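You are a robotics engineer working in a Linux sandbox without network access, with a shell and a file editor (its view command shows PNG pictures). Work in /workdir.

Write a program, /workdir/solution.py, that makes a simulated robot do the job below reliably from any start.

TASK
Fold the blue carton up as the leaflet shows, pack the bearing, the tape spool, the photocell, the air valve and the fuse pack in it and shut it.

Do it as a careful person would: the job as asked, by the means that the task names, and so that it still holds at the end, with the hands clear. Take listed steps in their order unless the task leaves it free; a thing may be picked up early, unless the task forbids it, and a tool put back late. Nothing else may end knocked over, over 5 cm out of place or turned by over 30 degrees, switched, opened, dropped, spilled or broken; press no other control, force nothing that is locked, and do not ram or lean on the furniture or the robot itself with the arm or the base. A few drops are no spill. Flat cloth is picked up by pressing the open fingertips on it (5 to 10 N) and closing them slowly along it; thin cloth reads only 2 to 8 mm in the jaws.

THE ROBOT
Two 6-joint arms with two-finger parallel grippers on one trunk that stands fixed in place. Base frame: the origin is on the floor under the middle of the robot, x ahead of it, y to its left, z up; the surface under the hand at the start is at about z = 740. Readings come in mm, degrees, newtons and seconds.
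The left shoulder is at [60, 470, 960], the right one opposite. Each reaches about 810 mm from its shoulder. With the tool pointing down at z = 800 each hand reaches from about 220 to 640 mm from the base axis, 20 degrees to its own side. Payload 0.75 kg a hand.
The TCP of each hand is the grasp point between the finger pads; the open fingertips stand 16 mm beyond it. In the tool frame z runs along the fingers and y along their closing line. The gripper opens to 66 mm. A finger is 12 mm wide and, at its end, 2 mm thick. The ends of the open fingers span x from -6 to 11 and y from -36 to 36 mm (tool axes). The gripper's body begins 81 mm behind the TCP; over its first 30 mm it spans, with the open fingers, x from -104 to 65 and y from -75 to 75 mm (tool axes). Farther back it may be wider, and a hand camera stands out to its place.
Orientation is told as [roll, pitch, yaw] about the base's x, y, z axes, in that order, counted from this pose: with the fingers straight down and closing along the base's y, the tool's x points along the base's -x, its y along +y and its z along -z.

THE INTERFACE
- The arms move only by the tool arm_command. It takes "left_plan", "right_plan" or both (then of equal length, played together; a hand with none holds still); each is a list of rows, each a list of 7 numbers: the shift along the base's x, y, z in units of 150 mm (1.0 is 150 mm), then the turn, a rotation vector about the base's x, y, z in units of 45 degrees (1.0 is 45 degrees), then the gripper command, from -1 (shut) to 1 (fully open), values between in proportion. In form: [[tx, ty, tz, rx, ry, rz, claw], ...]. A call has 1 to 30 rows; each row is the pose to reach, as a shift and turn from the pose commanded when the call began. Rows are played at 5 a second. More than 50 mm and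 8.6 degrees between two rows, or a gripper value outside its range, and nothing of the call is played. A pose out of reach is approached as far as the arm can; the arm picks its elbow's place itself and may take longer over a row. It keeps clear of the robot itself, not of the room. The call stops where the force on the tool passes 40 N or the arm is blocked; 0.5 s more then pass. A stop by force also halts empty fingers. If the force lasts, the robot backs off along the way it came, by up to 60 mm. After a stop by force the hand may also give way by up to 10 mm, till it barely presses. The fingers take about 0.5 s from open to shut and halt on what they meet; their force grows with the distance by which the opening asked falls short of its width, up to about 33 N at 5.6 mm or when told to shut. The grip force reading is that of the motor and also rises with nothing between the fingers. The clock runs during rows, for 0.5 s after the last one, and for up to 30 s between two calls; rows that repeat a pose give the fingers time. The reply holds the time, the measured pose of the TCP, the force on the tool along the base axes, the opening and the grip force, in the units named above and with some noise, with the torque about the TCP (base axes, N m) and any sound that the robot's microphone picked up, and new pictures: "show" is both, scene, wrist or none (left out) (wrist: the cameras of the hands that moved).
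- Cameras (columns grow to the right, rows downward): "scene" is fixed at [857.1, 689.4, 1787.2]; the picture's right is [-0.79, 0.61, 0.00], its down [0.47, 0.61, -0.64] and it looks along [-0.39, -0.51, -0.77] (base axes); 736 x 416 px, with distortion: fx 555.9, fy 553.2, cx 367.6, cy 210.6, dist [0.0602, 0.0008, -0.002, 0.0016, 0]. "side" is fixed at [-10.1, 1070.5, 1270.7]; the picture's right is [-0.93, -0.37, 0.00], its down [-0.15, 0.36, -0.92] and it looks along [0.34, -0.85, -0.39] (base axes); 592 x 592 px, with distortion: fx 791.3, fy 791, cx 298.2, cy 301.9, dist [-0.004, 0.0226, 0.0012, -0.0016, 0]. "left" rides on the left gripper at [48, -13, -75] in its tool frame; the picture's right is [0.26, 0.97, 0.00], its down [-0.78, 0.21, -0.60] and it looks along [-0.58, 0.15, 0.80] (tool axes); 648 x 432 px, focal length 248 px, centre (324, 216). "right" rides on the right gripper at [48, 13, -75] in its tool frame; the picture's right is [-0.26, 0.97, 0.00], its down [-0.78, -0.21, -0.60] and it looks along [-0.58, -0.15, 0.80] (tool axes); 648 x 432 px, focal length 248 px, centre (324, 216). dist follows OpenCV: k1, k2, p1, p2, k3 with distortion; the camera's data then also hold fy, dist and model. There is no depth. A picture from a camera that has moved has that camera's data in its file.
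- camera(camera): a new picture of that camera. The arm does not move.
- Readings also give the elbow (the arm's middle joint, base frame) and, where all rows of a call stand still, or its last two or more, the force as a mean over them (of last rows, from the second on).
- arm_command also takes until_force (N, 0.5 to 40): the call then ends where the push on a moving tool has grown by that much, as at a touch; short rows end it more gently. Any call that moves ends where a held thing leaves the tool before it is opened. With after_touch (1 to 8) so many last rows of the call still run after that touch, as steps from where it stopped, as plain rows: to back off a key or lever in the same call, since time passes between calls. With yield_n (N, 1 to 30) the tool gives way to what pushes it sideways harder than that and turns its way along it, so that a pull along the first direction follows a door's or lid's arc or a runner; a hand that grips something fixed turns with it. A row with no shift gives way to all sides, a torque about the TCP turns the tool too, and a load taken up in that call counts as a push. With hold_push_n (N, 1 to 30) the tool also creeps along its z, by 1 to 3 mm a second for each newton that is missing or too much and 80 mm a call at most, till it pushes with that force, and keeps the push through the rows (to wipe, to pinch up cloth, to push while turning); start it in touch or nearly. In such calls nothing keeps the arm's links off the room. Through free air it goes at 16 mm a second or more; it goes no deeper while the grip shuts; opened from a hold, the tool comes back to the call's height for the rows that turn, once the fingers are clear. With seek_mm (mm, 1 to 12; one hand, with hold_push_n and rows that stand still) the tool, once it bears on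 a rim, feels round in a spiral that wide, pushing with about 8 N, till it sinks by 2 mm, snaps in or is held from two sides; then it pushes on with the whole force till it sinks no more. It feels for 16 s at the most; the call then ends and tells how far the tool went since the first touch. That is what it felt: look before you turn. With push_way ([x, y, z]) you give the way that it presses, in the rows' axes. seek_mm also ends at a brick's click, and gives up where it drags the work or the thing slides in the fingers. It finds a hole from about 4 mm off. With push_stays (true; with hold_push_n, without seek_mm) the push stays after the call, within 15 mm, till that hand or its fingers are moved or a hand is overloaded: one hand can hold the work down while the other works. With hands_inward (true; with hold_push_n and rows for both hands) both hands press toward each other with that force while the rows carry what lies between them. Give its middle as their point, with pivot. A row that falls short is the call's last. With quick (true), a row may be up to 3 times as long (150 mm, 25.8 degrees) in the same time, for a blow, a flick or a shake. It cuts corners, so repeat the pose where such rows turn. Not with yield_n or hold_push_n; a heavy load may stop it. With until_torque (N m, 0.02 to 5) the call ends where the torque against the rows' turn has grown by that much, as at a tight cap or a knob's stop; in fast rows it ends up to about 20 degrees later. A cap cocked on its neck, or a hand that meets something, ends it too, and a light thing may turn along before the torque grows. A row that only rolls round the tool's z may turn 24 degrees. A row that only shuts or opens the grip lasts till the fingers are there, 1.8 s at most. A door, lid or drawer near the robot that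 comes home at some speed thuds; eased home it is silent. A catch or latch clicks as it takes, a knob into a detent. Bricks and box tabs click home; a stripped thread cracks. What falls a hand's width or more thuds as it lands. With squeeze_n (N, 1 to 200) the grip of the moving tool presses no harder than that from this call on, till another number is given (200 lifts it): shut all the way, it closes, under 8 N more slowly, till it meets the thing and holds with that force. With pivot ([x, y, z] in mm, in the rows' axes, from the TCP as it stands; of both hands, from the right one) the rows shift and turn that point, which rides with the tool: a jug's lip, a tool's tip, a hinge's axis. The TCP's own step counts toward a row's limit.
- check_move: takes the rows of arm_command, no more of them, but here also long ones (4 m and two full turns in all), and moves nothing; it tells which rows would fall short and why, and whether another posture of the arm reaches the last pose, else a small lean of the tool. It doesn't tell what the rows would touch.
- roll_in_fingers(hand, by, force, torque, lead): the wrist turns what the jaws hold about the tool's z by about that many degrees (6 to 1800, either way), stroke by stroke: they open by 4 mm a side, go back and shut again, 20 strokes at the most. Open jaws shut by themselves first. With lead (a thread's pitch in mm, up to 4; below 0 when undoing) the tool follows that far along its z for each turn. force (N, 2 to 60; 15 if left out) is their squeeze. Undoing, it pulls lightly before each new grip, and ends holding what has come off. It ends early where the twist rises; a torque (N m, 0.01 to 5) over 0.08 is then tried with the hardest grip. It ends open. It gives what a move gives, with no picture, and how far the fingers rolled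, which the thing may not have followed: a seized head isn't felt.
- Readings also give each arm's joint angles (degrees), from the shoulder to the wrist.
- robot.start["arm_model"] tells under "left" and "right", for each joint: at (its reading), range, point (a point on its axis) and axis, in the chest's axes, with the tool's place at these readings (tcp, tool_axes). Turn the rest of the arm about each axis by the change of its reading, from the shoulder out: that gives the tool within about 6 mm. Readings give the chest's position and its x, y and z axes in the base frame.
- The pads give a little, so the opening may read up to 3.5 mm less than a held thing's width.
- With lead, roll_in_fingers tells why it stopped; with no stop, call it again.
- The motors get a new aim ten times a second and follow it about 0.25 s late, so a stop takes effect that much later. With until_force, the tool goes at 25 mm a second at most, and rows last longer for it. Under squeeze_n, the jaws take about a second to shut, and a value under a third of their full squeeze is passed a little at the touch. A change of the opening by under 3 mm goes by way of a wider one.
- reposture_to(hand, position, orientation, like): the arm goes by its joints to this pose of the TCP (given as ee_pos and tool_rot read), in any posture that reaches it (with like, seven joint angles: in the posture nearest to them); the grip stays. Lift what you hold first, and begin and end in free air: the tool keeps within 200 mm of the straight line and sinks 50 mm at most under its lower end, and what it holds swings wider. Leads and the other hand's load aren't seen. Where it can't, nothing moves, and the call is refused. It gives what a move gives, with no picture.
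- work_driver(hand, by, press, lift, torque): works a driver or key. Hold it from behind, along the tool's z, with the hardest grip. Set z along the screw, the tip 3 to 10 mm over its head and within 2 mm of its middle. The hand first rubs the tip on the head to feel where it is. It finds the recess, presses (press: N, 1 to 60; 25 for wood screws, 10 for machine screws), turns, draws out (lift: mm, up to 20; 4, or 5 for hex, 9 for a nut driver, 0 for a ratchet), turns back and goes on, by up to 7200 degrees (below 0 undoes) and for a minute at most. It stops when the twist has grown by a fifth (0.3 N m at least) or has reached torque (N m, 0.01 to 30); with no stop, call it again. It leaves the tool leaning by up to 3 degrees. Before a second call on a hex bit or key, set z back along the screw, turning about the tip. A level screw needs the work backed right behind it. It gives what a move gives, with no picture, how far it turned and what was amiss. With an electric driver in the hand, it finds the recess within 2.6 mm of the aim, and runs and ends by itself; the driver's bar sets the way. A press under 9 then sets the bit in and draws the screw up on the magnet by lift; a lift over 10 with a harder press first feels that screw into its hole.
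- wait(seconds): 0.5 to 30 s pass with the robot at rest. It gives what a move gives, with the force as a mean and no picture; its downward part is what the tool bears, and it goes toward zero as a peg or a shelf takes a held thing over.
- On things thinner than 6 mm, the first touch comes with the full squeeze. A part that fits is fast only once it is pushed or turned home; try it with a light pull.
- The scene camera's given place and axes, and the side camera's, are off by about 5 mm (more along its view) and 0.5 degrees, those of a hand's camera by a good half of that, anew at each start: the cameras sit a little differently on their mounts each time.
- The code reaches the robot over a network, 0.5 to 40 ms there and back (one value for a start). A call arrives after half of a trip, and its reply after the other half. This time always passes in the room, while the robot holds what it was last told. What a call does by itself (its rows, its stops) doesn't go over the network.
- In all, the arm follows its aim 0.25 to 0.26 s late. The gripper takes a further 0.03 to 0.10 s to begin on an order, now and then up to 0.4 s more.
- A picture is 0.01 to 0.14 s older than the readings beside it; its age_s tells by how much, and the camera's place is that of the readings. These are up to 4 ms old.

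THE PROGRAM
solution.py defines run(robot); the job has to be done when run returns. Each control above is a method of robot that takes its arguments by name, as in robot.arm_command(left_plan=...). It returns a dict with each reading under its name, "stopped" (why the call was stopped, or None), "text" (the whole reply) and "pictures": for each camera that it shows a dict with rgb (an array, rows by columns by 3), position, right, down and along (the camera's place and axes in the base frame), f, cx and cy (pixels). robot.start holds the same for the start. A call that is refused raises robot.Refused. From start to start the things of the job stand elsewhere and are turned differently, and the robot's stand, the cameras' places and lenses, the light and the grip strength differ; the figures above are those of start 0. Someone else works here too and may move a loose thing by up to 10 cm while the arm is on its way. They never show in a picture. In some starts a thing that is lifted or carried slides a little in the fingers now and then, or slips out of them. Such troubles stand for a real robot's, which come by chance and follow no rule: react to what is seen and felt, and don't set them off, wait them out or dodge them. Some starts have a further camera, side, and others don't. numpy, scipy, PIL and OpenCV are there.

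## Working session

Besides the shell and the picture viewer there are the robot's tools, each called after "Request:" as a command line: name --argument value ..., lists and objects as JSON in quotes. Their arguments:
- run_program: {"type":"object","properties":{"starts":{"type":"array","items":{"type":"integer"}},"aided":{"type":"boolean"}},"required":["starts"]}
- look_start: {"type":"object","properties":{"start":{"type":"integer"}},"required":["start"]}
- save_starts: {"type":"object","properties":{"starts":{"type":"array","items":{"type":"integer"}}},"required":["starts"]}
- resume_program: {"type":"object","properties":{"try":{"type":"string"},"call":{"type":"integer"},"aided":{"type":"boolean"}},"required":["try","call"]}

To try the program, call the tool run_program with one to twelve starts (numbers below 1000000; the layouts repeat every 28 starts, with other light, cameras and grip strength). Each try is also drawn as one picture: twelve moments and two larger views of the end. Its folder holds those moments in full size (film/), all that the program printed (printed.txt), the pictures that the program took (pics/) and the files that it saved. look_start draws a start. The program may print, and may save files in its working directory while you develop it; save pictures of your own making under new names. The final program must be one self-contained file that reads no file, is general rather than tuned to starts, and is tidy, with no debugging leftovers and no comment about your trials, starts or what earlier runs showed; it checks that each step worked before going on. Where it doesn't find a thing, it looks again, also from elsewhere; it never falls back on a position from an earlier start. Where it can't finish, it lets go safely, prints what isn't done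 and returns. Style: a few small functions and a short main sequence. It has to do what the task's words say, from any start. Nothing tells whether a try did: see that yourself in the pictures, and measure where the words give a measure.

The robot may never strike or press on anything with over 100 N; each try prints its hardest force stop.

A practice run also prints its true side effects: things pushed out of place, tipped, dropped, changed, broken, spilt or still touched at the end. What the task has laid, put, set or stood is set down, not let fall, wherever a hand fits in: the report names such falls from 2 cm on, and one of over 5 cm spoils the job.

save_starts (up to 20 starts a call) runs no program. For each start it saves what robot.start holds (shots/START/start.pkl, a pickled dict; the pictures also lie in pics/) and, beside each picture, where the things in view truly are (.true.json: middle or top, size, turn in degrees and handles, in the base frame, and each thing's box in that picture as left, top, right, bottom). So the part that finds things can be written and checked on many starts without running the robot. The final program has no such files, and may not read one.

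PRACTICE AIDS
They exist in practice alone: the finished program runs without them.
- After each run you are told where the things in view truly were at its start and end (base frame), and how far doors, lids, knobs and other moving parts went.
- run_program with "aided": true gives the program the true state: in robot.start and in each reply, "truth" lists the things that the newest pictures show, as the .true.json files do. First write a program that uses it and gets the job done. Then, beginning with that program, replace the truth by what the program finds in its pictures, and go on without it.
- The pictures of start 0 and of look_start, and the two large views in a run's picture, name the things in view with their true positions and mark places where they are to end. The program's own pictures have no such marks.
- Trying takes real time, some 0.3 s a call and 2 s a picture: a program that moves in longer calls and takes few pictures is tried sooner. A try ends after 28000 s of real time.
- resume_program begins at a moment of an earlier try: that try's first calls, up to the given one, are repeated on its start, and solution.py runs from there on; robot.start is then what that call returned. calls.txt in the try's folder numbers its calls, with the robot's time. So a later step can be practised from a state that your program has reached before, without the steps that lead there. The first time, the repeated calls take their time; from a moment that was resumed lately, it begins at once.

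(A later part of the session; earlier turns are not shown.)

```bash
cd /workdir && cat src/b_see.py src/b_things.py src/d_pack.py
```

```text
def grid(*axes):
    return np.stack(np.meshgrid(*axes, indexing="ij"), -1).astype(float)


def along(line, step):
    """Points spaced along a polyline, clear of its corners, and the direction at each."""
    pairs = [(a + unit(b - a) * s, unit(b - a)) for a, b in zip(line, line[1:])
             for s in np.arange(step / 2, np.linalg.norm(b - a) - step / 3, step)]
    return np.array(pairs).transpose(1, 0, 2)


def sample(image, pixels):
    return map_coordinates(image, [pixels[..., 1], pixels[..., 0]], order=1, output=float)


class View:
    """A picture with its camera, and which of its pixels are carton blue, and which table or cut card."""

    def __init__(self, reply, arm=None):
        picture = reply["pictures"][arm.name if arm else "scene"]
        self.arm, self.joints = arm, arm and arm.joints
        self.position = np.array(picture["position"], float)
        self.axes = np.array([picture[key] for key in ("right", "down", "along")], float).T
        self.lens = np.array([[picture["f"], 0, picture["cx"]], [0, picture.get("fy", picture["f"]), picture["cy"]], Z])
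        rgb = cv2.undistort(picture["rgb"], self.lens, np.array(picture.get("dist", np.zeros(5)), float))
        self.rgb = cv2.GaussianBlur(rgb.astype(np.float32), (0, 0), 0.7) + 8
        red, _, blue = self.rgb.transpose(2, 0, 1)
        self.tint, self.blue, self.warm = blue - red, blue > 1.45 * red, (red > 1.1 * blue) & (red > 85)

    def shades(self):
        """The colours as shares of the table's colour, with the carton painted out."""
        table = np.median(self.rgb[self.warm], 0) if self.warm.any() else 160
        return np.where(self.blue[..., None], 0.85, self.rgb / table).astype(np.float32)

    def true(self):
        return self.arm.true_view(self, self.arm.error)

    def project(self, points):
        p = (points - self.position) @ self.axes @ self.lens.T
        return p[..., :2] / np.maximum(p[..., 2:], 1e-3)

    def rays(self, pixels):
        return np.insert(pixels, 2, 1, -1) @ np.linalg.inv(self.lens).T @ self.axes.T

    def lift(self, pixels, height):
        """The points, so high above the table, that these pixels show."""
        rays = self.rays(pixels)
        return self.position + rays * (TABLE + height - self.position[2]) / np.minimum(rays[..., 2:], -1e-3)

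    def normals(self, points, tangents):
        return unit(self.project(points + tangents) - self.project(points)) @ [[0, -1], [1, 0]]

    def blue_ends(self, pixels, normals, reach):
        """How far along each normal the blue ends, and whether it does."""
        steps = np.arange(-reach - 2, reach + 3)
        line = pixels[:, None] + steps[:, None] * normals[:, None]
        tint, blue, warm = (sample(image, line) for image in (self.tint, self.blue, self.warm))
        steps, drop = steps[2:-2], np.maximum(tint[:, 1:-3] - tint[:, 3:-1], 0.01)
        score = drop * (blue[:, :-4] > 0.5) * (warm[:, 4:] > 0.5) / (1 + 2 * abs(steps) / reach)
        drop = drop ** 2 * (abs(steps - steps[score.argmax(1), None]) <= 2)
        return drop @ steps / drop.sum(1), score.max(1) > 0


def camera_shift(view, other):
    """How far the hand's camera sits from its given place, by the outline of the open fingers."""
    p, R = view.arm.chain(view.joints)[2:]
    light = np.log(np.clip(np.maximum(view.rgb, other.rgb).max(2), 60, 130))
    finger = np.array([[-4.9, 33, -4], [-1.2, 33, 16.3], [8.4, 33, 16.3], [8.4, 34.9, 16.3], [13.2, 41.8, -4]])
    points, tangents = np.hstack([along(finger, 2), along(finger[::-1] * [1, -1, 1], 2)]) @ R.T
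    across, best = view.normals(p + points, tangents), 0 * Z
    for step, width in ((1.2, 2.5), (0.2, 1)):
        def contrast(shifts):
            pixels = view.project(p + points - (shifts @ R.T)[:, None])
            return (sample(light, pixels + width * across) - sample(light, pixels - width * across)).sum(1)
        best = best_of(contrast, best + step * grid(*[range(-9, 10)] * 3))
    return best


def blank():
    """The carton's panels: name, parent and outline in the flat blank. An outline begins and ends on its crease."""
    middle = [("base", "base", [[96.5, -81.6], [96.5, 81.6]]),
              ("front wall", "base", [[96.5, -81.6], [96.5, -129.6]]),
              ("wall top", "front wall", [[94.5, -129.6], [93.9, -136.3]]),
              ("inner wall", "wall top", [[93.9, -136.3], [91.1, -182.7], [71.6, -182.7], [69.1, -185.7],
                                          [38.5, -185.7], [36.1, -182.7]]),
              ("back wall", "base", [[96.5, 81.6], [96.5, 129.7]]),
              ("lid", "back wall", [[92, 129.7], [92, 282.9]]),
              ("flap", "lid", [[86.8, 282.9], [74.9, 322.4]])]
    panels = [(name, parent, half + [[-x, y] for x, y in half[::-1]]) for name, parent, half in middle]
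    for where, sign in (("near", 1), ("far", -1)):
        panels += [(f"{where} {name}", parent, np.array(outline) * [sign, 1]) for name, parent, outline in (
            ("side", "base", [[96.5, -78.3], [144.7, -78.3], [144.7, 78.3], [96.5, 78.3]]),
            ("front ear", where + " side", [[100, -78.3], [100, -138], [133, -138], [142.8, -118], [142.8, -78.3]]),
            ("back ear", where + " side", [[100, 78.3], [100, 135], [132.3, 135], [142.5, 115], [142.5, 78.3]]),
            ("wing", "lid", [[92, 136.7], [105.5, 142.2], [118, 156], [131.4, 180.6], [131.4, 261], [92, 276.5]]))]
    return [(name, parent, np.insert(np.array(outline, float), 2, 1.5, 1)) for name, parent, outline in panels]


class Carton:
    """The carton's shape in its own frame, and the edges that a camera sees of it."""

    def __init__(self):
        self.names, parents, self.outlines = zip(*blank())
        self.parents, self.angles = [self.names.index(name) for name in parents], np.zeros(len(parents))
        self.labels, self.hinges, rims = np.full((700, 700), -1, np.int16), [], []
        for i, outline in enumerate(self.outlines):
            cv2.fillPoly(self.labels, [np.round(outline[:, :2] + 350).astype(np.int32)], i)
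            axis = unit(outline[0] - outline[-1])
            sense = np.sign(np.cross(axis, outline.mean(0) - outline[0])[2])
            self.hinges.append(axis * sense)
            points, tangents = along(np.vstack([outline, outline[:1]]), 4)
            rims.append((np.full(len(points), i), points, tangents * sense))
        self.owner, self.points, self.tangents = map(np.concatenate, zip(*rims))
        self.cut = self.panel_at(self.points + 2 * np.cross(self.tangents, Z)) < 0

    def __getitem__(self, name):
        return self.angles[self.names.index(name)]

    def __setitem__(self, name, angle):
        self.angles[self.names.index(name)] = angle

    def panel_at(self, points):
        column, row = np.clip(np.round(points[..., :2] + 350), 0, 699).astype(int).T
        return self.labels[row, column].T

    def family(self, names):
        """Which panels are these or hang on them, apart from the ears, which bend easily."""
        family = np.isin(self.names, names)
        for i, parent in enumerate(self.parents):
            family[i] |= family[parent] and not self.names[i].endswith(" ear")
        return family

    def frames(self, angles):
        R, t = np.tile(np.eye(3), (len(angles), 1, 1)), np.zeros((len(angles), 3))
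        for i, (parent, outline) in enumerate(zip(self.parents[1:], self.outlines[1:]), 1):
            R[i] = R[parent] @ turn(self.hinges[i] * angles[i])
            t[i] = t[parent] + (R[parent] - R[i]) @ outline[0]
        return R, t

    def bent(self, points, owner, angles):
        R, t = self.frames(angles)
        return np.einsum("nab,nb->na", R[owner], points) + t[owner]

    def top(self):
        points = self.bent(self.points, self.owner, self.angles)
        return points[points[:, 2].argmax()] * [0, 1, 1]

    def hits(self, eye, rays):
        """For each panel and ray, at what multiple of the ray they meet."""
        depths = []
        for i, (R, t) in enumerate(zip(*self.frames(self.angles))):
            start, ways = (eye - t) @ R, rays @ R
            depth = (1.5 - start[2]) / (ways[:, 2] + 1e-9)
            depths.append(np.where((depth > 0) & (self.panel_at(start + depth[:, None] * ways) == i), depth, np.inf))
        return np.array(depths)

    def edges(self, view, chosen=slice(None)):
        """Where the blue should end in a view: points of the flat blank, their panels, pixels and outward normals."""
        owner = self.owner[chosen]
        R, t = (frame[owner] for frame in self.frames(self.angles))
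        eye = np.einsum("na,nab->nb", view.position - t, R) - self.points[chosen]
        flat = self.points[chosen] + 1.5 * np.sign(eye) * Z
        points = self.bent(flat, owner, self.angles)
        pixels = view.project(points)
        normals = view.normals(points, np.einsum("nab,nb->na", R, self.tangents[chosen]))
        normals *= -np.sign(eye[:, 2:] * np.linalg.det(view.axes))
        cut = self.cut[chosen] & ((unit(eye) * np.cross(self.tangents[chosen], Z)).sum(1) > 0.3)
        free = np.isinf(self.hits(view.position, view.rays(pixels + 4 * normals)).min(0))
        seen = (cut | free) & (self.hits(view.position, points - view.position).min(0) > 0.98)
        return flat[seen], owner[seen], pixels[seen], normals[seen]

    def agreement(self, view, chosen=slice(None)):
        """How many points of the edges the picture bears out, less those that it contradicts."""
        _, _, pixels, normals = self.edges(view, chosen)
        off, found = view.blue_ends(pixels, normals, 8)
        line = pixels[:, None] + np.arange(-8, 9)[:, None] * normals[:, None]
        plain = np.maximum(sample(view.blue, line).min(1), sample(view.warm, line).min(1))
        return (found / (1 + (off / 6) ** 2) - plain).sum()

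    def measure(self, views, ranges):
        """Set the creases named to those of their angles that agree best with the views."""
        chosen = self.family(list(ranges))[self.owner]
        creases = [self.names.index(name) for name in ranges]
        before, trials, scores = self.angles[creases], grid(*ranges.values()).reshape(-1, len(ranges)), []
        for trial in trials:
            self.angles[creases] = trial
            sunk = max(0, -4 - self.bent(self.points, self.owner, self.angles)[chosen, 2].min())
            scores.append(sum(self.agreement(view, chosen) for view in views) - abs(trial - before).sum() / 50 - 3 * sunk)
        self.angles[creases] = trials[np.argmax(scores)]


def posed(points, poses):
    """The points of a thing on the table, for each of its poses (x, y, yaw)."""
    flat = (points[:, 0] + 1j * points[:, 1]) * np.exp(1j * np.radians(poses[:, 2:])) + poses[:, :1] + 1j * poses[:, 1:2]
    return np.stack([flat.real, flat.imag, 0 * flat.real + TABLE + points[:, 2]], -1)


def best_of(score, trials):
    trials = trials.reshape(-1, 3)
    return trials[np.concatenate([score(part) for part in np.array_split(trials, len(trials) // 3000 + 1)]).argmax()]


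def find_carton(carton, views):
    """The pose at which the carton, folded as it is, has the most blue inside its cut edges and table outside."""
    rim = np.flatnonzero(carton.cut)[::5]
    points = np.vstack([carton.bent(carton.points[rim] + out * np.cross(carton.tangents[rim], Z), carton.owner[rim],
                                    carton.angles) for out in (-12, 12)])

    def score(poses):
        blue = sum(sample(view.blue - 1.0 * view.warm, view.project(posed(points, poses))) for view in views)
        return blue @ np.repeat([1, -1], len(rim))
    rough = [best_of(score, grid(range(270, 560, 16), range(-290, 300, 16), range(yaw - 84, yaw + 85, 8))) for yaw in (0, 180)]
    fine = np.array([best_of(score, pose + grid(range(-16, 17, 4), range(-20, 21, 4), range(-6, 7, 2))) for pose in rough])
    carton.dbg = score(fine), len(points)  # dev
    return best_of(score, fine)


def carton_frame(pose):
    """Origin and axes of the carton's frame: X toward the robot, Y toward the lid, Z up from the table."""
    R = turn(Z * pose[2])
    return np.array([*pose[:2], TABLE]), R * [-np.sign(R[0, 0]), 1, 1]


class Tracker(Rig):
    """Keeps one estimate of the arms' errors and the carton's pose and creases, corrected by each picture."""

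    def __init__(self, robot):
        super().__init__(robot)
        self.carton, self.watched = Carton(), []
        arm = [1, 1, 1, 2.5, 2.5, 2.5, 5, 5, 3, .5, .5, 2, 2, .5, .4, .8, .3, .3, .3]
        self.doubt = np.diag(np.r_[arm, arm, np.full(18, 0.05)] ** 2)
        self.place([400, 0, 180])

    def place(self, pose, wobble=0 * Z):
        self.pose = np.array(pose, float)
        origin, self.axes = carton_frame(self.pose)
        self.origin = origin - wobble
        self.front, self.back = self.arms if self.axes[1, 1] < 0 else self.arms[::-1]

    def state(self):
        return np.r_[self.arms[0].error, self.arms[1].error, self.pose, self.carton.angles, np.zeros(6)]

    def placed(self, view, state):
        """A hand's view in the carton's frame."""
        origin, axes = carton_frame(state[38:41])
        view = view.arm.true_view(view, state[19 * self.arms.index(view.arm):][:19], state[56:])
        view.position, view.axes = (view.position - origin) @ axes, axes.T @ view.axes
        return view

    def measure(self, views):
        for ranges in self.watched:
            self.carton.measure([self.placed(view, self.state()) for view in views], ranges)

    def fit(self, view, moved):
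        """Fit the estimate to a view, if that shows the carton, which may have moved so far."""
        carton, x, x0 = copy.copy(self.carton), self.state(), self.state()
        creases = 6 * np.isin(carton.names, sum(map(list, self.watched), [])) + (abs(carton.angles) > 5)
        doubt = np.diag(np.r_[np.zeros(38), moved, moved, moved / 3, creases, [0.8] * 3, [0.2] * 3] ** 2)
        doubt[:56, :56] += self.doubt
        prior = np.linalg.inv(doubt)
        for reach in (40, 30, 20, 14, 9, 6, 4, 4)[0 if doubt.diagonal()[[4, 23, 40]].max() > 2 else 2:]:
            flat, owner, pixels, normals = carton.edges(self.placed(view, x))
            off, found = view.blue_ends(pixels, normals, reach)
            if found.sum() < 15:
                self.stats = int(found.sum()), 0, x[56:]  # dev
                return False
            J = approx_fprime(x, lambda x: (self.placed(view, x).project(carton.bent(flat, owner, x[41:56]))
                                            * normals).sum(1), 1e-4)
            weighed = J.T * found / (1 + (4 * off / reach) ** 2) / (0.7 + reach / 4) ** 2
            x = x + np.linalg.solve(prior + weighed @ J, weighed @ off - prior @ (x - x0))
            carton.angles = x[41:56]
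        self.stats = int(found.sum()), round(carton.agreement(self.placed(view, x))), x[56:]  # dev
        if carton.agreement(self.placed(view, x)) < 0.5 * found.sum():
            return False
        self.arms[0].error, self.arms[1].error, self.carton.angles = x[:19], x[19:38], x[41:56]
        self.doubt = np.linalg.inv(prior + weighed @ J)[:56, :56]
        self.place(x[38:41], x[56:59])
        return True


def hues(shades):
    """Colours on a scale on which hue counts for more than brightness."""
    light = np.log(shades)
    return cv2.GaussianBlur((3 * light - 2.4 * light.mean(2, keepdims=True)).astype(np.float32), (0, 0), 0.6)


def likeness(image, stencil):
    """At each place, the mean of how well the pattern and how well the colours match."""
    misfit = cv2.matchTemplate(image, stencil, cv2.TM_SQDIFF) / (stencil ** 2).sum()
    return (cv2.matchTemplate(image, stencil, cv2.TM_CCOEFF_NORMED) + 1 - misfit) / 2


class Part:
    """A part to pack. Its top is told by patches: x, radius or half sizes, and colour in percent of the table's."""

    def __init__(self, name, size, slot, *patches):
        self.name, self.slot, self.patches = name, np.array(slot, float), patches
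        self.length, self.width, self.height = size
        self.round, self.place, self.yaw = self.length == self.width, None, 0

    def stencil(self, yaw, step):
        n = int((self.length / 2 + 9) / step)
        x, y = np.moveaxis(step * grid(*[range(-n, n + 1)] * 2) @ turn(Z * yaw)[:2, :2], 2, 0)
        colours = np.full((*x.shape, 3), 85.0)
        for middle, half, colour in self.patches:
            if np.isscalar(half):
                colours[np.hypot(x - middle, y) < half] = colour
            else:
                colours[(abs(x - middle) < half[0]) & (abs(y) < half[1])] = colour
        return hues(colours / 100)

    def match(self, view, middle, half, step, yaws):
        """Score, place and yaw of what is most like the part about the middle. A steep view scores more."""
        places = grid(*(m + np.arange(-h, h, step) for m, h in zip(middle, half)), [TABLE])[:, :, 0]
        pixels = view.project(places + self.height * Z).astype(np.float32)
        top = hues(cv2.remap(view.shades, pixels, None, cv2.INTER_LINEAR, borderValue=(0.9, 0.9, 0.9)))
        scores = np.dstack([likeness(top, self.stencil(yaw, step)) for yaw in (yaws[:1] if self.round else yaws)])
        (i, j, k), n = np.unravel_index(scores.argmax(), scores.shape), (len(top) - len(scores)) // 2
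        place = places[i + n, j + n]
        return scores.max() * (0.6 + 0.4 * unit(view.position - place)[2]), place, yaws[k]

    def find(self, views):
        """Whether the views show the part. If so, its place and yaw are noted."""
        found = []
        for view in views:
            middle, half = (view.position, (260, 260)) if view.arm else ((490, 0), (340, 660))
            found.append((*self.match(view, middle, half, 3, range(0, 360, 20)), view))
        _, place, yaw, view = max(found, key=lambda match: match[0])
        score, place, yaw = self.match(view, place, (60, 60), 1, range(yaw - 16, yaw + 17, 2))
        self.score = score  # dev
        if score > 0.45:
            self.place, self.yaw = place, yaw
        return score > 0.45


def parts():
    steel, black, brass = (85, 88, 100), (33, 35, 42), (120, 105, 65)
    return [Part("bearing", (47, 47, 18), (8, -29, 90),
                 (0, 23.5, steel), (0, 18.5, (40, 44, 54)), (0, 13, steel), (0, 9, (28, 28, 28))),
            Part("tape spool", (54, 54, 18), (-52, -29, 90), (0, 27, (100, 34, 37)), (0, 12, (50, 50, 56))),
            Part("photocell", (72, 32, 19), (60, -27, 90),
                 (30, (6, 4), steel), (0, (24, 16), (122, 108, 28)), (0, (17, 7), (50, 52, 58))),
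            Part("air valve", (78, 26, 21), (-38, 38, 0), (-14, (25, 13), (100, 106, 126)), (25, (14, 11), black),
                 (-26, 6.5, brass), (-26, 4, black), (-4, 6.5, brass), (-4, 4, black)),
            Part("fuse pack", (60, 40, 19), (44, 38, 0), (0, (30, 20), (38, 69, 50)))]


class Packer(Hands):
    """Finds the things, and moves the parts."""

    def __init__(self, robot):
        super().__init__(robot)
        self.parts, self.lost = parts(), True

    def look_round(self):
        """Views of the table from several places of both hands."""
        views, extra = [], self.carton.top()[2] / 2
        for arm in self.arms:
            self.repose(arm, np.array([390, 220 * arm.side, TABLE + 260]))
        for p, lean, facing in (([400, 230, 250], 0 * X, X), ([500, 290, 230], 12 * X, X),
                                ([370, 290, 230], -18 * X, X), ([420, 200, 170 + extra], -8 * X - 20 * Y, -Y),
                                ([350, 150, 160 + extra], 10 * X + 10 * Y, X - Y)):
            for arm in self.arms:
                mirror = np.array([1, arm.side, 1])
                self.use(arm, DOWN)
                arm.fly(p * mirror + TABLE * Z, tool_axes(lean * mirror, facing * mirror), OPEN)
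                arm.to()
            reply = self.play(free=True, show="wrist")
            views += [View(reply, arm) for arm in self.arms]
        return views

    def survey(self):
        """Find the carton and the parts afresh."""
        views = self.look_round()
        scene = View(self.robot.camera(camera="scene"))
        for view, other in zip(views[:2], views[2:]):
            if not view.arm.error.any():
                view.arm.error[13:16] = camera_shift(view, other)
        self.place(find_carton(self.carton, [scene] + [view.true() for view in views[4:8]]))
        self.doubt[38:41, 38:41] += np.diag([15, 15, 3]) ** 2
        self.measure(views)
        if sum(self.fit(view, 0) for view in views) < 3:
            raise Failed("the carton is not to be seen")
        for part in self.parts:
            part.find([scene] + [view.true() for view in views])
        self.lost = False

    def let_go(self):
        """Set down what a hand still holds, and lift both hands clear."""
        self.lost = True
        for arm in self.arms:
            arm.halt()
        for arm in self.arms:
            with contextlib.suppress(Failed, self.robot.Refused):
                if arm.gap == 0 and 15 < arm.width < OPEN - 3:
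                    arm.by(Z * (TABLE + 4 - arm.aim()[0][2]))
                    self.play(until_force=12)
            with contextlib.suppress(Failed, self.robot.Refused):
                arm.to(gap=min(OPEN, arm.width + 10), rows=2)
                self.rise(arm, 120)
                self.play()
            arm.halt()

    def arm_for(self, place):
        return self.arms[int(place[1] < 0)]

    def spot(self, part):
        """Bring a hand over the part, wherever that lies by now, and return that arm."""
        for _ in range(4):
            if part.place is None:
                break
            arm, place = self.arm_for(part.place), part.place
            facing = unit(arm.outward(place))
            if not part.round:
                facing = arc(X, Y, part.yaw) * np.sign(arc(X, Y, part.yaw) @ facing)
            R = tool_axes(arm.lean_for(place), facing)
            self.hover(arm, self.local(place - 70 * R[:, 2]), R)
            if not part.find([self.view(arm).true()]):
                break
            askew = 0 if part.round else abs(np.cross(facing, arc(X, Y, part.yaw))[2])
            if np.linalg.norm(part.place - place) < 8 and askew < 0.08:
                return arm
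        raise Failed(f"the {part.name} is not to be seen")

    def pick(self, arm, part, R):
        gap = min(OPEN, part.width + 18)
        low = 3.5 + abs(R[2, 1]) * gap / 2
        self.use(arm, R)
        arm.to(part.place + (low + 24) * Z, R, gap)
        arm.to(part.place + low * Z, step=10)
        arm.to()
        arm.to(gap=0, rows=3)
        self.play()
        if arm.width < 12:
            raise Failed(f"the fingers missed the {part.name}")
        return low

    def put(self, arm, part, p, R):
        """Carry the part low, set it down at p and see where it lies."""
        self.hover(arm, p + 45 * Z, R, 0, bow=0)
        self.play()
        if arm.width < 12:
            raise Failed(f"the {part.name} has slipped out")
        p = p + (arm.aim()[0] - arm.tip()) * [1, 1, 0] @ self.axes
        self.move(arm, p + 12 * Z)
        self.move(arm, p, rows=2)
        self.play()
        arm.to(gap=min(OPEN, arm.width + 8))
        arm.to(rows=2)
        arm.to(self.at(p) - 75 * R[:, 2], step=15)
        arm.to(gap=OPEN, rows=2)
        if not part.find([self.view(arm).true()]):
            raise Failed(f"the {part.name} is not where it was put")

    def work_pose(self, forward=0):
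        """Where both hands reach the carton, or so much toward its front from there."""
        return np.array([398, self.front.side * (10 + forward), 180 * round(self.pose[2] / 180)])

    def room(self, places):
        """How far places are from the blank on its way to the work pose, and from the fingers that work there."""
        card = np.insert(np.argwhere(self.carton.labels.T >= 0)[::50] - 350, 2, 0, 1)
        way = posed(card, np.linspace(self.pose, self.work_pose(), 6))
        return np.min([KDTree(points).query(places)[0] - 5 * i for i, points in enumerate(way)], 0)

    def set_aside(self, arm, part):
        """Move the part under this hand to the nearest free place that is easy to reach."""
        places = grid(range(330, 510, 15), arm.side * np.arange(250, 480, 15), [TABLE]).reshape(-1, 3)
        cost = np.linalg.norm(places - part.place, axis=1) + 2000 * (self.room(places) < part.length / 2 + 15)
        for other in self.parts:
            if other is not part:
                cost += 20 * np.maximum(0, 100 - np.linalg.norm(places - other.place, axis=1))
        low = self.pick(arm, part, arm.aim()[1])
        swing = turn(-1.5 * arm.side * np.linalg.norm(arm.lean_for(part.place)) * Z)
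        self.put(arm, part, self.local(places[cost.argmin()] + low * Z), swing @ arm.aim()[1])

    def clear_room(self):
        for part in self.parts:
            if part.place is None:
                raise Failed(f"the {part.name} is not to be seen")
        for part in self.parts:
            if self.room(part.place) < part.length / 2:
                self.set_aside(self.spot(part), part)

    def packed(self, part):
        return (abs(self.local(part.place))[:2] < [83, 63]).all()

    def pack(self, part):
        self.park(self.other(self.arm_for(part.place)))
        arm = self.spot(part)
        if np.linalg.norm(arm.outward(part.place)) > 590:
            self.set_aside(arm, part)
            arm = self.spot(part)
        lean, facing = 20 * (arm is self.back), -arm.aim()[1][:, 0] * [1, 1, 0]
        sense = 1 if np.linalg.norm(arm.outward(part.place)) > 440 else -1
        self.pick(arm, part, tool_axes(sense * lean * facing, facing))
        x, y, yaw = part.slot
        facing = arc(-X, self.inward(arm), yaw)
        self.put(arm, part, np.array([x, 4 + y * self.front.side, 6.5]), self.tool(lean * facing, sense * facing))
        if not self.packed(part):
            raise Failed(f"the {part.name} lies outside")
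```

```bash
cd /workdir && cat dev/aided.py dev/all.py dev/one.py mk.sh an.sh lg.sh sm.sh out.sh; ls dev tools; cat tools/sub.py
```

```text
I = lambda v: ','.join(f'{x:.0f}' for x in v)
short = lambda n: ''.join(w[0] for w in n.split())
def tname(n): return 'blue carton '+n.replace('wing','lid wing').replace('flap','lid flap')
class DevJob(Job):
    step = 0
    def peek(s): s.play(show='none' if s.robot.mock else 'wrist')
    def true_angle(s, n):
        a, b = ('right', 'left') if s.front.side > 0 else ('left', 'right')
        return s.robot.T.get(tname(n.replace('near', a).replace('far', b)), {}).get('now', np.nan)
    def fit(s, view, moved):
        if s.robot.mock: return True
        ok = super().fit(view, moved); t = s.robot.T.get('blue carton')
        e = I(np.r_[s.pose[:2]-t['centre'][:2], wrap(s.pose[2]-t['yaw'])]) if t else ''
        print(s.robot.n, 'FIT' if moved else 'fit', view.arm.name[0], 'ok' if ok else 'BAD', s.stats[:2], 'pose', I(s.pose), 'err', e, 'wob', I(s.stats[2][:3]), *(f'{short(n)} {s.carton[n]:.0f}/{s.true_angle(n):.0f}' for r in s.watched for n in r))
        return ok
_find = Part.find
def mockup(job):
    g = run.__globals__; T = job.robot.T
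    class V:
        def __init__(s, r, arm=None): s.arm = arm
        def true(s): return s
    def find(p, views):
        if p.place is None: p.place, p.yaw = np.r_[T[p.name]['centre'][:2], TABLE], T[p.name]['yaw']
        elif (f := sys._getframe(1)).f_code.co_name == 'put': p.place = np.r_[job.at(f.f_locals['p'])[:2], TABLE]
        return True
    def measure(s, views):
        for n in s.watched[0] if s.watched else ():
            if 'ear' not in n and s.carton[n] < 14: s.carton[n] += 7 if len(s.watched[0]) < 3 else 3
    import geo; x, y, a = geo.flatpose(T); a = np.degrees(a)
    g.update(View=V, camera_shift=lambda *a: 0*Z, find_carton=lambda *k: np.array([x, y, (a+90) % 360-90])); Part.find = find; Tracker.measure = measure
    def boom(s): raise SystemExit('FAILED '+str([(f.name,f.lineno) for f in traceback.extract_tb(sys.exc_info()[2])])+str(sys.exc_info()[1]))
    Packer.let_go = boom
def logfind(job):
    def find(p, *a):
        ok = _find(p, *a); t = job.robot.T.get(p.name)
        print(job.robot.n, 'FIND', p.name, ok, f'{p.score:.2f}', *((I(p.place[:2]), *(('err', I((p.place-t['centre'])[:2]), 'yaw', I([wrap(2*(p.yaw-t['yaw']))/2*(not p.round)]), 'z', t['foot_top_z'], t['tilt']) if t else ())) if ok else ()))
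        return ok
    Part.find = find
def go(j, last=99, first=None):
    (mockup if j.robot.mock else logfind)(j)
    for j.step, (name, step) in list(enumerate(j.steps()))[j.step if first is None else first:last+1]:
        print(j.robot.n, 'STEP', j.step, name, j.robot.last['clock'])
        if not attempt(j, name, step): return print('GAVE UP')
    print('DONE')
TRIES = 2
def main(j): go(j)
TRIES = 1
def main(j): go(j)
cd /workdir; if [ -n "$2" ]; then python3 tools/st.py $2 $3 > dev/state.py; echo "RESUME = 1" >> dev/state.py; else echo "RESUME = 0" > dev/state.py; fi
cat src/*.py dev/aided.py dev/state.py dev/$1.py dev/harness.py > solution.py; python3 tools/mock.py ${S:-3} 2>&1 | grep -v '\^^\|^Trace' | tail -14 | cut -c1-170
cd /workdir; awk -v a=${3:-0} -v b=${4:-9999} '$1+0>=a && $1+0<=b && /=/ {s="";for(i=3;i<=NF;i++) if($i~/=/) s=s" "$i; printf "%s%s%s;", $1, substr($2,1,2), s} /STEP/ && $1+0>=a && $1+0<=b {print ""}' runs/$1_start$2/out.txt | grep .
cd /workdir; grep -v " fit \|look_round\|so far\|FIND" runs/$1_start$2/out.txt | awk -v a=${3:-0} -v b=${4:-9999} '{if ($1+0>0) n=$1+0; if (n>=a && n<=b) print}' | cut -c1-${5:-150} | sed 's/-0\([, ]\)/0\1/g'
cd /workdir; for d in runs/$1_*; do echo "== $d"; grep "STEP\|^Could\|GAVE\|DONE\|Error\|^clock" $d/out.txt | awk '/STEP/{printf "%s@%s ",$3,$1;next}{print substr($0,1,130)}'; done; date
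cd /workdir; R=$(ls -d runs/* | tail -1); echo $R; cat $R/out.txt | cut -c1-200 | tail -${1:-60}; date
dev:
aided.py
all.py
base.py
bot.py
e1.py
e10.py
e11.py
e12.py
e13.py
e2.py
e3.py
e4.py
e5.py
e6.py
e7.py
e8.py
e9.py
f1.py
f2.py
f3.py
f4.py
f5.py
f6.py
f7.py
f8.py
f9.py
g1.py
h1.py
h2.py
h3.py
h4.py
harness.py
head3.py
kin.py
old_job.py
one.py
state.py
tail.py

tools:
ba.py
calfit.py
carve.py
errm.py
frc.py
geo.py
jdump.py
jfit.py
lib.py
lip.py
mock.py
mont.py
nl.py
pv.py
st.py
sub.py
trk.py
def sub(f,*pairs):
    f='/workdir/'+f;s=open(f).read()
    for a,b in pairs:
        assert s.count(a)==1,(f,s.count(a),a)
        s=s.replace(a,b)
    open(f,'w').write(s)
def func(f,name,new):
    import re
    f='/workdir/'+f;s=open(f).read();m=re.search(r'^( *)def '+name+r'\(.*\n(?:\1 .*\n|\n(?=\1 ))*',s,re.M);assert m,name
    open(f,'w').write(s[:m.start()]+new.lstrip('\n')+s[m.end():])
```

```bash
cd /workdir && cat dev/harness.py tools/st.py tools/mock.py; sed -n '/def roll_wall/,/def fold_lid/p' dev/old_job.py | head -80
```

```text
import pickle, builtins, sys, base64, zlib, traceback
np.set_printoptions(precision=1, suppress=True, linewidth=200)
def print(*a): builtins.print(*a, file=open('out.txt', 'a'))
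class Spy:
    def __init__(s, robot):
        s.r = robot; s.start = robot.start; s.Refused = robot.Refused; s.n = 0; s.log = [dict(tag='start', r=robot.start, last=robot.start, n=-1)]; s.said = {}; s.job = None; s.last = robot.start
        s.mock = type(robot).__name__ == 'Mock'; s.T = {t['name']: t for t in robot.start.get('truth', [])}; s.verbose = True
    def call(s, name, kw):
        r = getattr(s.r, name)(**kw); s.n += 1; f = sys._getframe(2)
        while f.f_code.co_name in ('play', 'view', 'look', 'peek', '<lambda>', '<listcomp>'): f = f.f_back
        tag = f.f_code.co_name; j = s.job
        if name != 'camera': s.last = r
        for t in r.get('truth', []) or []: s.T[t['name']] = t
        s.log.append(dict(tag=tag, r=r, last=s.last, n=s.n, kw=kw, state=pickle.dumps(s.state())))
        o = []
        for t in r.get('truth', []) if r['pictures'] else []:
            k = ''.join(w[0] for w in t['name'][12:].split())
            if 'now' in t and abs(t['now']-s.said.get(k, 0)) > 1.2: s.said[k] = t['now']; o.append(f"{k}={t['now']:.0f}")
            if t['name'] == 'blue carton' and s.said.get(k) != (v := [int(x) for x in t['centre']+[t['yaw'], t['tilt']]]): s.said[k] = v; o.append(str(v))
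        for a in j.arms if s.verbose else ():
            if a.name+'_plan' in kw:
                a.read(r); C = j.axes.T; I = lambda v: ','.join(f'{x:.0f}' for x in v)
                o.insert(0, f"{a.name[0]} {I(C@(a.tip()-j.origin))} e {I(C@(a.tip()-a.aim()[0])) if not a.rows else ''} F {I(C@r[a.name+'_ft_force'])} w{a.width:.0f}/{r[a.name+'_gripper_force']:.0f}")
        if o: print(s.n, tag, *o)
        for l in r['text'].split('\n') if name != 'camera' else ():
            if not l.startswith(('clock','left_','right_','chest','stops so far','left joints allow','right joints allow')): print(s.n, '   !!', l[:250])
        return r
    def state(s):
        d = {k: v for k, v in s.job.__dict__.items() if k not in ('robot', 'arms', 'front', 'back', 'carton', 'parts')}
        return dict(parts=[(p.place, p.yaw) for p in s.job.parts], job=d, angles=s.job.carton.angles, arms=[a.__dict__ for a in s.job.arms], n=s.n, said=s.said, T=s.T)
    def restore(s):
        d = pickle.loads(zlib.decompress(base64.b64decode(STATE))); s.n, s.said, s.T = d['n'], d['said'], d['T']; s.job.__dict__.update(d['job']); s.job.carton.angles = d['angles']; s.job.place(s.job.pose)
        for p, e in zip(s.job.parts, d['parts']): p.place, p.yaw = e
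        for a, e in zip(s.job.arms, d['arms']):
            a.__dict__.update(e); a.rows = []
            if s.mock:
                Q = a.inverse(*a.sent); s.r.q[a.name] = Q[np.abs(Q-a.q).sum(1).argmin()]; s.r.g[a.name] = a.gap; s.r.n = s.n
            else: a.read(s.start)
    def arm_command(s, **kw): return s.call('arm_command', kw)
    def reposture_to(s, **kw): return s.call('reposture_to', kw)
    def camera(s, **kw): return s.call('camera', kw)
    def wait(s, **kw): return s.call('wait', kw)
def run(robot):
    spy = Spy(robot); spy.job = job = DevJob(spy)
    if RESUME: spy.restore()
    if spy.mock: STIFFNESS[:] *= 1000
    try: main(job)
    except Exception:
        print(traceback.format_exc()[-900:])
        if spy.mock: raise
    finally:
        print('clock', spy.last['clock']); pickle.dump(spy.log, open('log.pkl', 'wb'))
import pickle,sys,zlib,base64,glob,numpy as np
L=pickle.load(open(glob.glob(f'/workdir/runs/{sys.argv[1]}*/log.pkl')[0],'rb'));e=[e for e in L[1:] if e['n']==int(sys.argv[2])][0]
print('STATE =',base64.b64encode(zlib.compress(e['state'])))
import sys,os,pickle,traceback;sys.path[:0]=['/workdir/tools','/workdir/dev']
from kin import *
import geo,runpy
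from scipy.optimize import nnls
def dist(A,B):
    D=(A[:,None]-B[None]).reshape(-1,3);w=nnls(np.vstack([D.T,np.full(len(D),1e4)]),[0,0,0,1e4])[0];return np.linalg.norm(w@D)
def check(q,g,n,seen):
    H={h:[P@fk(h,q[h])[1].T+fk(h,q[h])[0] for P in hand_parts(h,g[h])] for h in HANDS};m=[]
    for h in HANDS:
        for i,P in enumerate(H[h]):
            if P[:,0].min()<185 and (d:=dist(P,box((0,172),(-600,600),(790,833))))<10: m.append((f'{h} platform',d,i))
            if i>1 and P[:,2].min()<715: m.append((f'{h} table',0,i))
    for i,A in enumerate(H['left']):
        for j,B in enumerate(H['right']):
            if (A.min(0)<B.max(0)+12).all() and (B.min(0)<A.max(0)+12).all() and (d:=dist(A,B))<12: m.append(('hands',d,(i,j)))
    for k,d,i in m: seen[n,k]=min(seen.get((n,k),(99,)),(round(float(d)),i))
SEEN={}
def tag(): return '.'.join(f.name for f in traceback.extract_stack() if 'solution' in f.filename and f.name not in('run','main','go','attempt','play','call','arm_command','view','look','peek'))+(str([f.lineno for f in traceback.extract_stack() if f.name=='shut_lid'] or ''))
class Mock:
    class Refused(Exception): pass
    def __init__(s,n):
        s.start=pickle.load(open(f'/workdir/shots/{n}/start.pkl','rb'));s.start['truth']=list(geo.truth(n).values())
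        s.q={h:joints(s.start,h) for h in HANDS};s.g={h:66 for h in HANDS};s.t=0;s.n=0
    def rep(s):
        s.n+=1;r=dict(s.start,pictures={},text='clock',clock=round(s.t,1))
        for h in HANDS:
            p,R=fk(h,s.q[h]);r[h+'_ee_pos']=list(p);r[h+'_tool_rot']=list(R2rpy(R));r[h+'_joint angles']=list(np.insert(s.q[h],2,0));r[h+'_gripper_width']=s.g[h] or 30*any(f.name in('pick','put') for f in traceback.extract_stack())
        return r
    def arm_command(s,**k):
        n=len(k.get('left_plan') or k['right_plan']);tr={h:[(s.q[h],s.g[h])]*n for h in HANDS}
        for h in HANDS:
            if h+'_plan' in k:
                p,R=fk(h,s.q[h]);pp,RR=p,R;n=len(k[h+'_plan'])
                for i,w in enumerate(np.array(k[h+'_plan'])):
                    p1,R1=p+w[:3]*150,vr(w[3:6]*45)@R
                    assert np.linalg.norm(p1-pp)<=50 and np.linalg.norm(rv(R1@RR.T))<=8.6
                    q=ik(h,p1,R1,s.q[h]);pp,RR=p1,R1
                    if abs(q-s.q[h]).max()>22 or q[2]<22: SEEN[tag(),h+' jump/q3']=(round(abs(q-s.q[h]).max()),round(q[2]))
                    s.q[h]=q;s.g[h]=(w[6]+1)*33;tr[h][i]=(q,s.g[h])
        seen=SEEN
        for i in range(n): check({h:tr[h][i][0] for h in HANDS},{h:tr[h][i][1] for h in HANDS},tag(),seen)
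        s.t+=n*.2+.5;return s.rep()
    def reposture_to(s,hand,position,orientation,like):
        s.q[hand]=ik(hand,np.array(position),rpy2R(orientation));return s.rep()
    def wait(s,seconds): return s.rep()
    def camera(s,camera): s.n+=1;return s.start
os.makedirs(D:='/workdir/tmp/mock'+sys.argv[1],exist_ok=True);os.chdir(D);open('out.txt','w');m=Mock(int(sys.argv[1]));runpy.run_path('/workdir/solution.py')['run'](m);print('ok',m.n,'calls',round(m.t),'s');[print(' ',*k,v) for k,v in SEEN.items()]
```

```bash
cd /workdir && sh lg.sh 060 3 50 95 170; cat tools/pv.py; ls runs | tr '\n' ' '
```

```text
50 fold r -150,40,72 e 1,0,0 F 11,8,2 w66/0 l -7,11,4 e 1,3,0 F 2,-1,19 w0/26 ls=90 lbe=-32 lfe=-36
50 FIT r ok (112, 101) pose 400,11,177 err 7,4,1 wob 0,0,0 fs 90/90 ffe -36/-36 fbe -0/-32
50 STEP 3 fold the back ears in 121.1
51 fold_ear r -98,125,74 e 2,1,-2 F 1,1,2 w66/0
51 FIT r ok (184, 177) pose 401,10,177 err 8,3,1 wob 0,0,0 fs 90/90 fbe -32/-32
52 fold_ear r -76,34,14 e 5,-1,3 F 15,11,6 w19/0
53 fold_ear r -100,124,76 e 0,0,0 F 8,5,2 w66/0 [396, 9, 741, 178, 0] lbe=88 ls=82
53 FIT r ok (200, 192) pose 404,11,178 err 8,2,0 wob 0,0,0 fs 82/82 fbe 85/88
54 fold_ear r 100,123,76 e 0,-1,0 F -1,-2,3 w66/0
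54 FIT r ok (237, 206) pose 405,12,178 err 9,3,0 wob 0,0,0 ns 92/93 nbe -41/-42
55 fold_ear r 72,40,12 e -9,5,1 F -2,2,3 w19/0
56 fold_ear r 99,125,77 e -1,1,1 F 2,3,2 w66/0 rbe=90 rs=83
56 FIT r ok (242, 238) pose 404,12,178 err 8,3,0 wob 0,0,0 ns 83/83 nbe 88/90
56 STEP 4 fold the front ears in 148.7
57 hold_base l 0,-231,130 e 0,-1,0 F 1,0,2 w66/0
58 hold r -1,40,47 e -1,0,2 F -1,-2,3 w0/24
59 hold r 0,40,4 e 0,0,0 F 8,10,22 w0/24
60 fold_ear l -98,-123,77 e 2,1,1 F 8,-4,2 w66/0 [396, 10, 741, 178, 0]
60 FIT l ok (163, 152) pose 404,13,178 err 8,3,0 wob 0,0,0 fs 83/82 ffe -34/-36
61 fold_ear l -63,-48,12 e -1,0,1 F 8,-4,2 w20/0
62 fold_ear l -99,-125,75 e 1,0,-1 F 8,-4,2 w66/0 lfe=75 ls=77
62 FIT l ok (148, 142) pose 405,13,178 err 9,3,0 wob 0,0,0 fs 78/77 ffe 77/75
63 fold_ear l 100,-124,77 e 0,0,1 F -1,1,3 w66/0
63 FIT l ok (232, 223) pose 402,12,178 err 6,2,0 wob 0,0,-1 ns 84/83 nfe -41/-41
64 fold_ear l 64,-44,12 e 1,4,1 F -1,1,3 w20/0
65 fold_ear l 99,-124,77 e -1,0,1 F 0,-2,2 w66/0 [397, 11, 741, 178, 0] rfe=82 rs=80
65 FIT l ok (241, 236) pose 402,13,178 err 5,2,0 wob 0,0,0 ns 82/80 nfe 83/82
65 STEP 5 fold and latch the front wall 184.2
66 fold l 0,-189,73 e 0,0,1 F 1,0,3 w66/0
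66 FIT l ok (65, 65) pose 403,13,178 err 6,2,0 wob 0,0,0 fw -1/0 wt -2/0 iw 0/0
67 touch l 0,-188,1 e 0,0,0 F 1,-1,10 w66/0
68 sweep r -1,40,4 e -1,-2,0 F 3,11,18 w0/23 l 2,-182,1 e 2,1,0 F 5,-17,4 w66/1
69 sweep r -1,40,4 e -1,-2,0 F 1,9,18 w0/23 l 1,-174,32 e 0,-7,-6 F 0,-15,-1 w66/0 iw=15 wt=16 fw=4
70 fold r -1,39,4 e -1,-2,0 F -1,-1,17 w0/24 l -2,-188,73 e -2,0,1 F 0,1,3 w66/0 iw=-1 wt=3 fw=0
70 FIT l ok (67, 67) pose 403,14,178 err 6,3,0 wob 0,0,0 fw -0/0 wt -1/3 iw 2/-1
71 touch l 0,-189,1 e 0,-1,0 F 3,-2,13 w66/0
72 sweep r 0,41,4 e -1,-2,0 F 2,11,20 w0/24 l 3,-181,1 e 3,2,0 F 5,-16,2 w66/0
73 sweep r -1,41,4 e -1,-2,0 F 3,10,19 w0/23 l 2,-168,35 e 1,-2,-3 F 0,-12,-1 w66/0 iw=15 wt=28
74 fold r -1,40,4 e -1,-2,0 F 0,1,18 w0/23 l -1,-188,74 e -1,1,2 F -1,1,3 w66/0 iw=1 wt=13
74 FIT l ok (67, 67) pose 404,13,178 err 7,2,0 wob 0,0,0 fw 1/0 wt 0/13 iw 13/1
75 roll_wall r -1,40,4 e -1,-2,0 F -1,1,17 w0/23 l 4,-52,75 e 4,1,-4 F 6,-5,6 w37/1 [398, 11, 741, 178, 0] iw=12 wt=40 fw=92 lfe=100 rfe=102
76 roll_wall r -1,40,4 e -1,-2,0 F 1,0,18 w0/23 l 4,-45,57 e 4,-1,-2 F 8,-9,12 w44/0 wt=48 iw=37 lfe=104 rfe=104 rs=82
77 roll_wall r -2,41,4 e -3,-1,-1 F 0,0,18 w0/24 l 2,-44,51 e 2,1,12 F 15,-16,28 w40/0 [398, 10, 741, 177, 0] wt=38 iw=60 lfe=102 rfe=102
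78 roll_wall r -2,41,4 e -2,-1,0 F 1,3,19 w0/24 l 2,-54,19 e 2,2,-3 F -1,4,7 w29/1 [399, 10, 741, 177, 0] iw=99 fw=88 wt=53 lfe=89 rfe=89 rs=86
79 fold_front r -2,41,4 e -2,-1,0 F 0,2,19 w0/23 l 2,-73,13 e 2,0,-2 F 9,-10,4 w8/21
80 latch_wall r -2,41,4 e -3,-1,-1 F 0,2,18 w0/24 l 0,-78,15 e 0,-1,5 F 6,-7,12 w12/33 iw=122 fw=91 wt=58 rs=88
81 latch_wall l 0,-77,14 e 0,0,4 F -3,4,3 w9/25
82 latch_wall l -1,-77,14 e -1,0,4 F -4,5,1 w8/22
83 latch_wall l -1,-76,13 e -1,1,3 F -5,6,0 w9/25
84 latch_wall l -1,-77,13 e -1,0,3 F 8,-8,8 w8/22 iw=119 wt=60
85 latch_wall l -1,-77,13 e -1,0,3 F 7,-9,6 w9/24
86 fold_front l 0,-111,78 e 0,-1,-2 F -3,2,2 w66/0 [398, 11, 741, 178, 0] iw=70 wt=33 fw=51 lfe=86 rfe=86
86 FIT l ok (67, 65) pose 403,13,178 err 5,2,0 wob 0,0,0 fw 51/51 wt 28/33 iw 76/70
Could not fold and latch the front wall: the front wall has not latched
87 let_go l 0,-111,119 e 0,0,-1 F -1,1,-4 w66/0
88 let_go r -2,40,120 e -1,0,0 F 0,0,-5 w9/0
GAVE UP
clock 239.4
import sys,glob,pickle,os,numpy as np,cv2
if os.path.exists('/workdir/tmp/m.png'): os.remove('/workdir/tmp/m.png')
d=sorted(glob.glob(f"/workdir/runs/{os.environ.get('R','')}*"))[-1];L={e['n']:e for e in pickle.load(open(d+'/log.pkl','rb'))}
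cols,sc,crop=int(sys.argv[1]),float(sys.argv[2]),sys.argv[3];T=[]
for a in sys.argv[4:]:
    n,*c=a.split(':');P=L[int(n)]['r']['pictures']
    for k in c or P:
        im=P[k]['rgb'][...,::-1]
        if crop!='-': x0,y0,x1,y1=map(int,crop.split(','));im=im[y0:y1,x0:x1]
        im=cv2.resize(im,None,fx=sc,fy=sc,interpolation=cv2.INTER_AREA if sc<1 else cv2.INTER_CUBIC);cv2.putText(im,f"{n} {k} {L[int(n)]['tag']}",(4,14),0,.45,(0,255,255));T.append(im)
h=max(t.shape[0] for t in T);w=max(t.shape[1] for t in T);M=np.zeros((h*-(-len(T)//cols),w*cols,3),np.uint8)
for i,t in enumerate(T): M[i//cols*h:,i%cols*w:][:t.shape[0],:t.shape[1]]=t
cv2.imwrite('/workdir/tmp/m.png',M)
003_start0 004_start15 004_start3 005_start3 006_start3 007_start3 008_start3 009_start3 010_start3 011_start3 012_start3 013_start3 014_start3 015_start3 016_start3 017_start3 018_start3 019_start3 020_start3 021_start3 022_start3 023_start3 024_start3 025_start3 026_start3 027_start3 028_start3 029_start3 030_start3 031_start3 032_start3 033_start3 034_start3 035_start3 036_start3 037_start3 038_start3 039_start3 040_start3 041_start3 042_start3 043_start3 044_start3 045_start3 046_start3 047_start1 047_start15 047_start18 047_start23 047_start24 047_start26 047_start3 047_start4 047_start8 047_start9 048_start0 048_start20 048_start23 048_start3 049_start20 050_start0 050_start20 050_start3 050_start8 051_start3 052_start3 053_start3 054_start3 055_start3 056_start3 057_start0 057_start20 057_start3 057_start8 058_start0 059_start0 060_start0 060_start20 060_start3 060_start8 
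```

```bash
cd /workdir && grep -l "click" runs/*/out.txt; grep -n "def " dev/old_job.py; for r in $(grep -l "click" runs/*/out.txt | tail -3); do echo == $r; grep -B14 -A3 -m1 "click" $r | cut -c1-170; done
```

```text
runs/035_start3/out.txt
7:    def place(self, x, y, yaw):
13:    def at(self, p):
16:    def tool(self, lean, facing):
22:    def use(self, arm, R, out=0 * Z):
27:    def move(self, arm, p=None, push=None, **more):
30:    def rise(self, arm, height=80):
34:    def hover(self, arm, p, R, gap, out=0 * Z):
40:    def hold(self, arm, p, lean, facing, force=20):
48:    def drag(self, x, y, yaw):
73:    def local(self, p):
76:    def shove(self, arm, p, push, rows=1, **more):
82:    def fold(self, arm, hinge, out, width, R, top, press=0, torque=220):
95:        def tip(angle):
110:    def erect(self, arm, out):
119:    def side_tool(self, arm, out):
123:    def ear(self, arm, out, start, top=170):
126:        def tip(angle):
138:    def park(self, arm):
143:    def roll(self, arm):
144:        def tip(wall, roll):
169:    def lid_tip(self, wall, lid, depth=18):
== runs/035_start3/out.txt
67 main r -2,40,3 e -2,-1,-1 F 1,2,22 w0/26 l 3,-57,14 e 3,3,2 F 11,-11,6 w31/5 iw=56 fw=89 wt=97 lfe=90 rfe=90
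68 main l 0,-76,18 e 0,1,8 F 8,-8,21 w18/28 [404, 13, 741, 177, 0] iw=99 fw=91 wt=71 lfe=92 rfe=92
69 main l -1,-78,17 e -1,-1,7 F -2,2,4 w9/33 [405, 12, 741, 177, 0] iw=111 wt=69 lfe=90 rfe=90
70 main l -1,-78,17 e -1,-1,7 F -1,2,4 w8/33
71 main l -1,-78,17 e -1,-1,7 F -3,3,4 w9/33 iw=113 wt=66
72 main l -1,-78,16 e -1,-1,6 F 12,-13,15 w8/32 iw=106 wt=74
73 main l -2,-78,16 e -2,-1,6 F 13,-14,13 w9/33 [405, 12, 741, 176, 0] iw=101 wt=80
73    !! heard: click, click
74 main l -2,-78,16 e -2,-1,6 F -3,4,-1 w40/0 fw=90
75 main l -1,-75,82 e -1,2,2 F -1,1,-5 w40/0
clock 155.8
```

```bash
cd /workdir && sh lg.sh 060 8 92 104 170; sh lg.sh 060 20 70 82 170
```

```text
92 fold r 0,40,4 e 0,-2,0 F -1,-1,18 w0/17 l -1,-187,74 e -1,2,2 F 0,1,3 w66/0 iw=1 wt=13 ls=89 fw=0
92 FIT l ok (78, 77) pose 402,9,182 err 3,-3,0 wob 0,0,0 fw 0/0 wt 0/13 iw 13/1
93 roll_wall r 1,40,4 e 0,-2,0 F -1,0,16 w0/17 l 5,-53,73 e 5,0,-5 F 5,-5,6 w38/1 [400, 12, 741, -178, 0] iw=12 wt=43 fw=91 lfe=96 rfe=97
94 roll_wall r 1,40,4 e 0,-2,0 F 0,0,18 w0/18 l 4,-46,53 e 4,-2,-6 F 5,-5,6 w45/0 wt=48 iw=48 rs=83
95 roll_wall r 1,40,4 e 0,-2,0 F 0,0,19 w0/18 l 2,-45,35 e 2,0,-3 F 4,-4,7 w42/0 wt=41 iw=85 lfe=93 rfe=93 rs=84
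96 roll_wall r 1,40,4 e 0,-2,0 F 2,1,18 w0/17 l 5,-54,21 e 5,2,-2 F 2,-1,10 w29/2 iw=104 fw=89 wt=46 lfe=89 rfe=89 rs=86
97 fold_front r 0,41,3 e -1,-1,0 F 1,2,19 w0/18 l 3,-72,16 e 3,1,1 F 8,-10,8 w8/16
98 latch_wall r 0,41,3 e -1,-1,0 F 1,1,18 w0/17 l 0,-78,16 e 0,-1,6 F 5,-7,12 w12/22 [401, 11, 741, -179, 0] iw=121 fw=91 wt=58 rs=88
99 latch_wall l 0,-77,15 e 0,0,5 F -1,2,2 w9/24
100 latch_wall l 0,-76,14 e 0,1,4 F -4,6,0 w8/23
101 latch_wall l 0,-75,14 e 0,2,4 F -5,6,1 w9/24
102 latch_wall l 0,-76,13 e 0,1,3 F 5,-6,5 w8/23 iw=119 wt=60
103 latch_wall l 0,-77,14 e 0,0,4 F 5,-8,4 w9/24
104 fold_front l 0,-110,78 e 0,0,-2 F -1,1,2 w66/0 [399, 13, 741, -178, 0] iw=70 wt=33 fw=52 lfe=86 rfe=86
104 FIT l ok (72, 68) pose 402,9,182 err 3,-4,0 wob 0,0,0 fw 50/52 wt 28/33 iw 78/70
Could not fold and latch the front wall: the front wall has not latched
70 fold r 0,-189,73 e 0,0,1 F 1,0,3 w66/0 l 1,38,4 e -1,-2,0 F 2,3,19 w0/17 [399, -14, 741, -1, 0] iw=1 wt=15 fw=0
70 FIT r ok (77, 76) pose 400,-12,-1 err 1,2,0 wob 0,0,0 fw 1/0 wt -2/15 iw 18/1
71 roll_wall r 5,-52,75 e 5,1,-4 F 7,-7,8 w38/1 l 1,38,4 e -1,-2,0 F 3,2,18 w0/17 iw=15 wt=41 fw=92 rfe=98 lfe=100
72 roll_wall r 4,-45,56 e 4,-2,-3 F 6,-9,10 w45/0 l 1,38,4 e -1,-2,0 F 2,3,20 w0/17 wt=32 iw=62 rfe=96 lfe=97 rs=81
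73 roll_wall r 1,-44,38 e 1,1,0 F 3,-5,9 w42/0 l 1,38,4 e -1,-2,0 F 2,3,22 w0/17 iw=92 wt=30 rfe=93 lfe=93 rs=83
74 roll_wall r 1,-52,30 e 1,4,7 F 1,-1,20 w31/12 l 1,38,4 e -1,-2,0 F 1,1,18 w0/18 iw=107 wt=32 fw=89 rfe=90 lfe=90 rs=84
75 fold_front r 0,-63,25 e 0,11,10 F 13,-15,18 w20/18 l 1,38,4 e -1,-2,0 F 2,2,20 w0/17
76 latch_wall r 0,-79,12 e 0,-2,2 F 4,-5,9 w16/18 l 1,38,4 e -1,-2,0 F 1,3,18 w0/17 iw=124 fw=91 wt=51 rs=88
77 latch_wall r -1,-79,11 e -1,-2,1 F -4,7,-2 w9/22 [400, -14, 741, -1, 0] iw=121 wt=58
78 latch_wall r -1,-79,11 e -1,-2,1 F -5,7,-2 w8/22
79 latch_wall r -1,-78,10 e -1,-1,0 F -6,7,-4 w9/22
80 latch_wall r 0,-79,10 e 0,-2,0 F 6,-9,2 w8/22 [399, -14, 741, -1, 0] iw=120 wt=60
81 latch_wall r 0,-79,10 e 0,-2,0 F 7,-10,2 w9/22
82 fold_front r 2,-110,79 e 2,0,-1 F 0,0,2 w66/0 [394, -18, 741, -4, 0] iw=70 wt=28 fw=52 rfe=86 ls=88
82 FIT r ok (84, 47) pose 402,-11,-3 err 8,7,1 wob 0,0,0 fw 36/52 wt 60/28 iw 50/70
Could not fold and latch the front wall: the front wall has not latched
```

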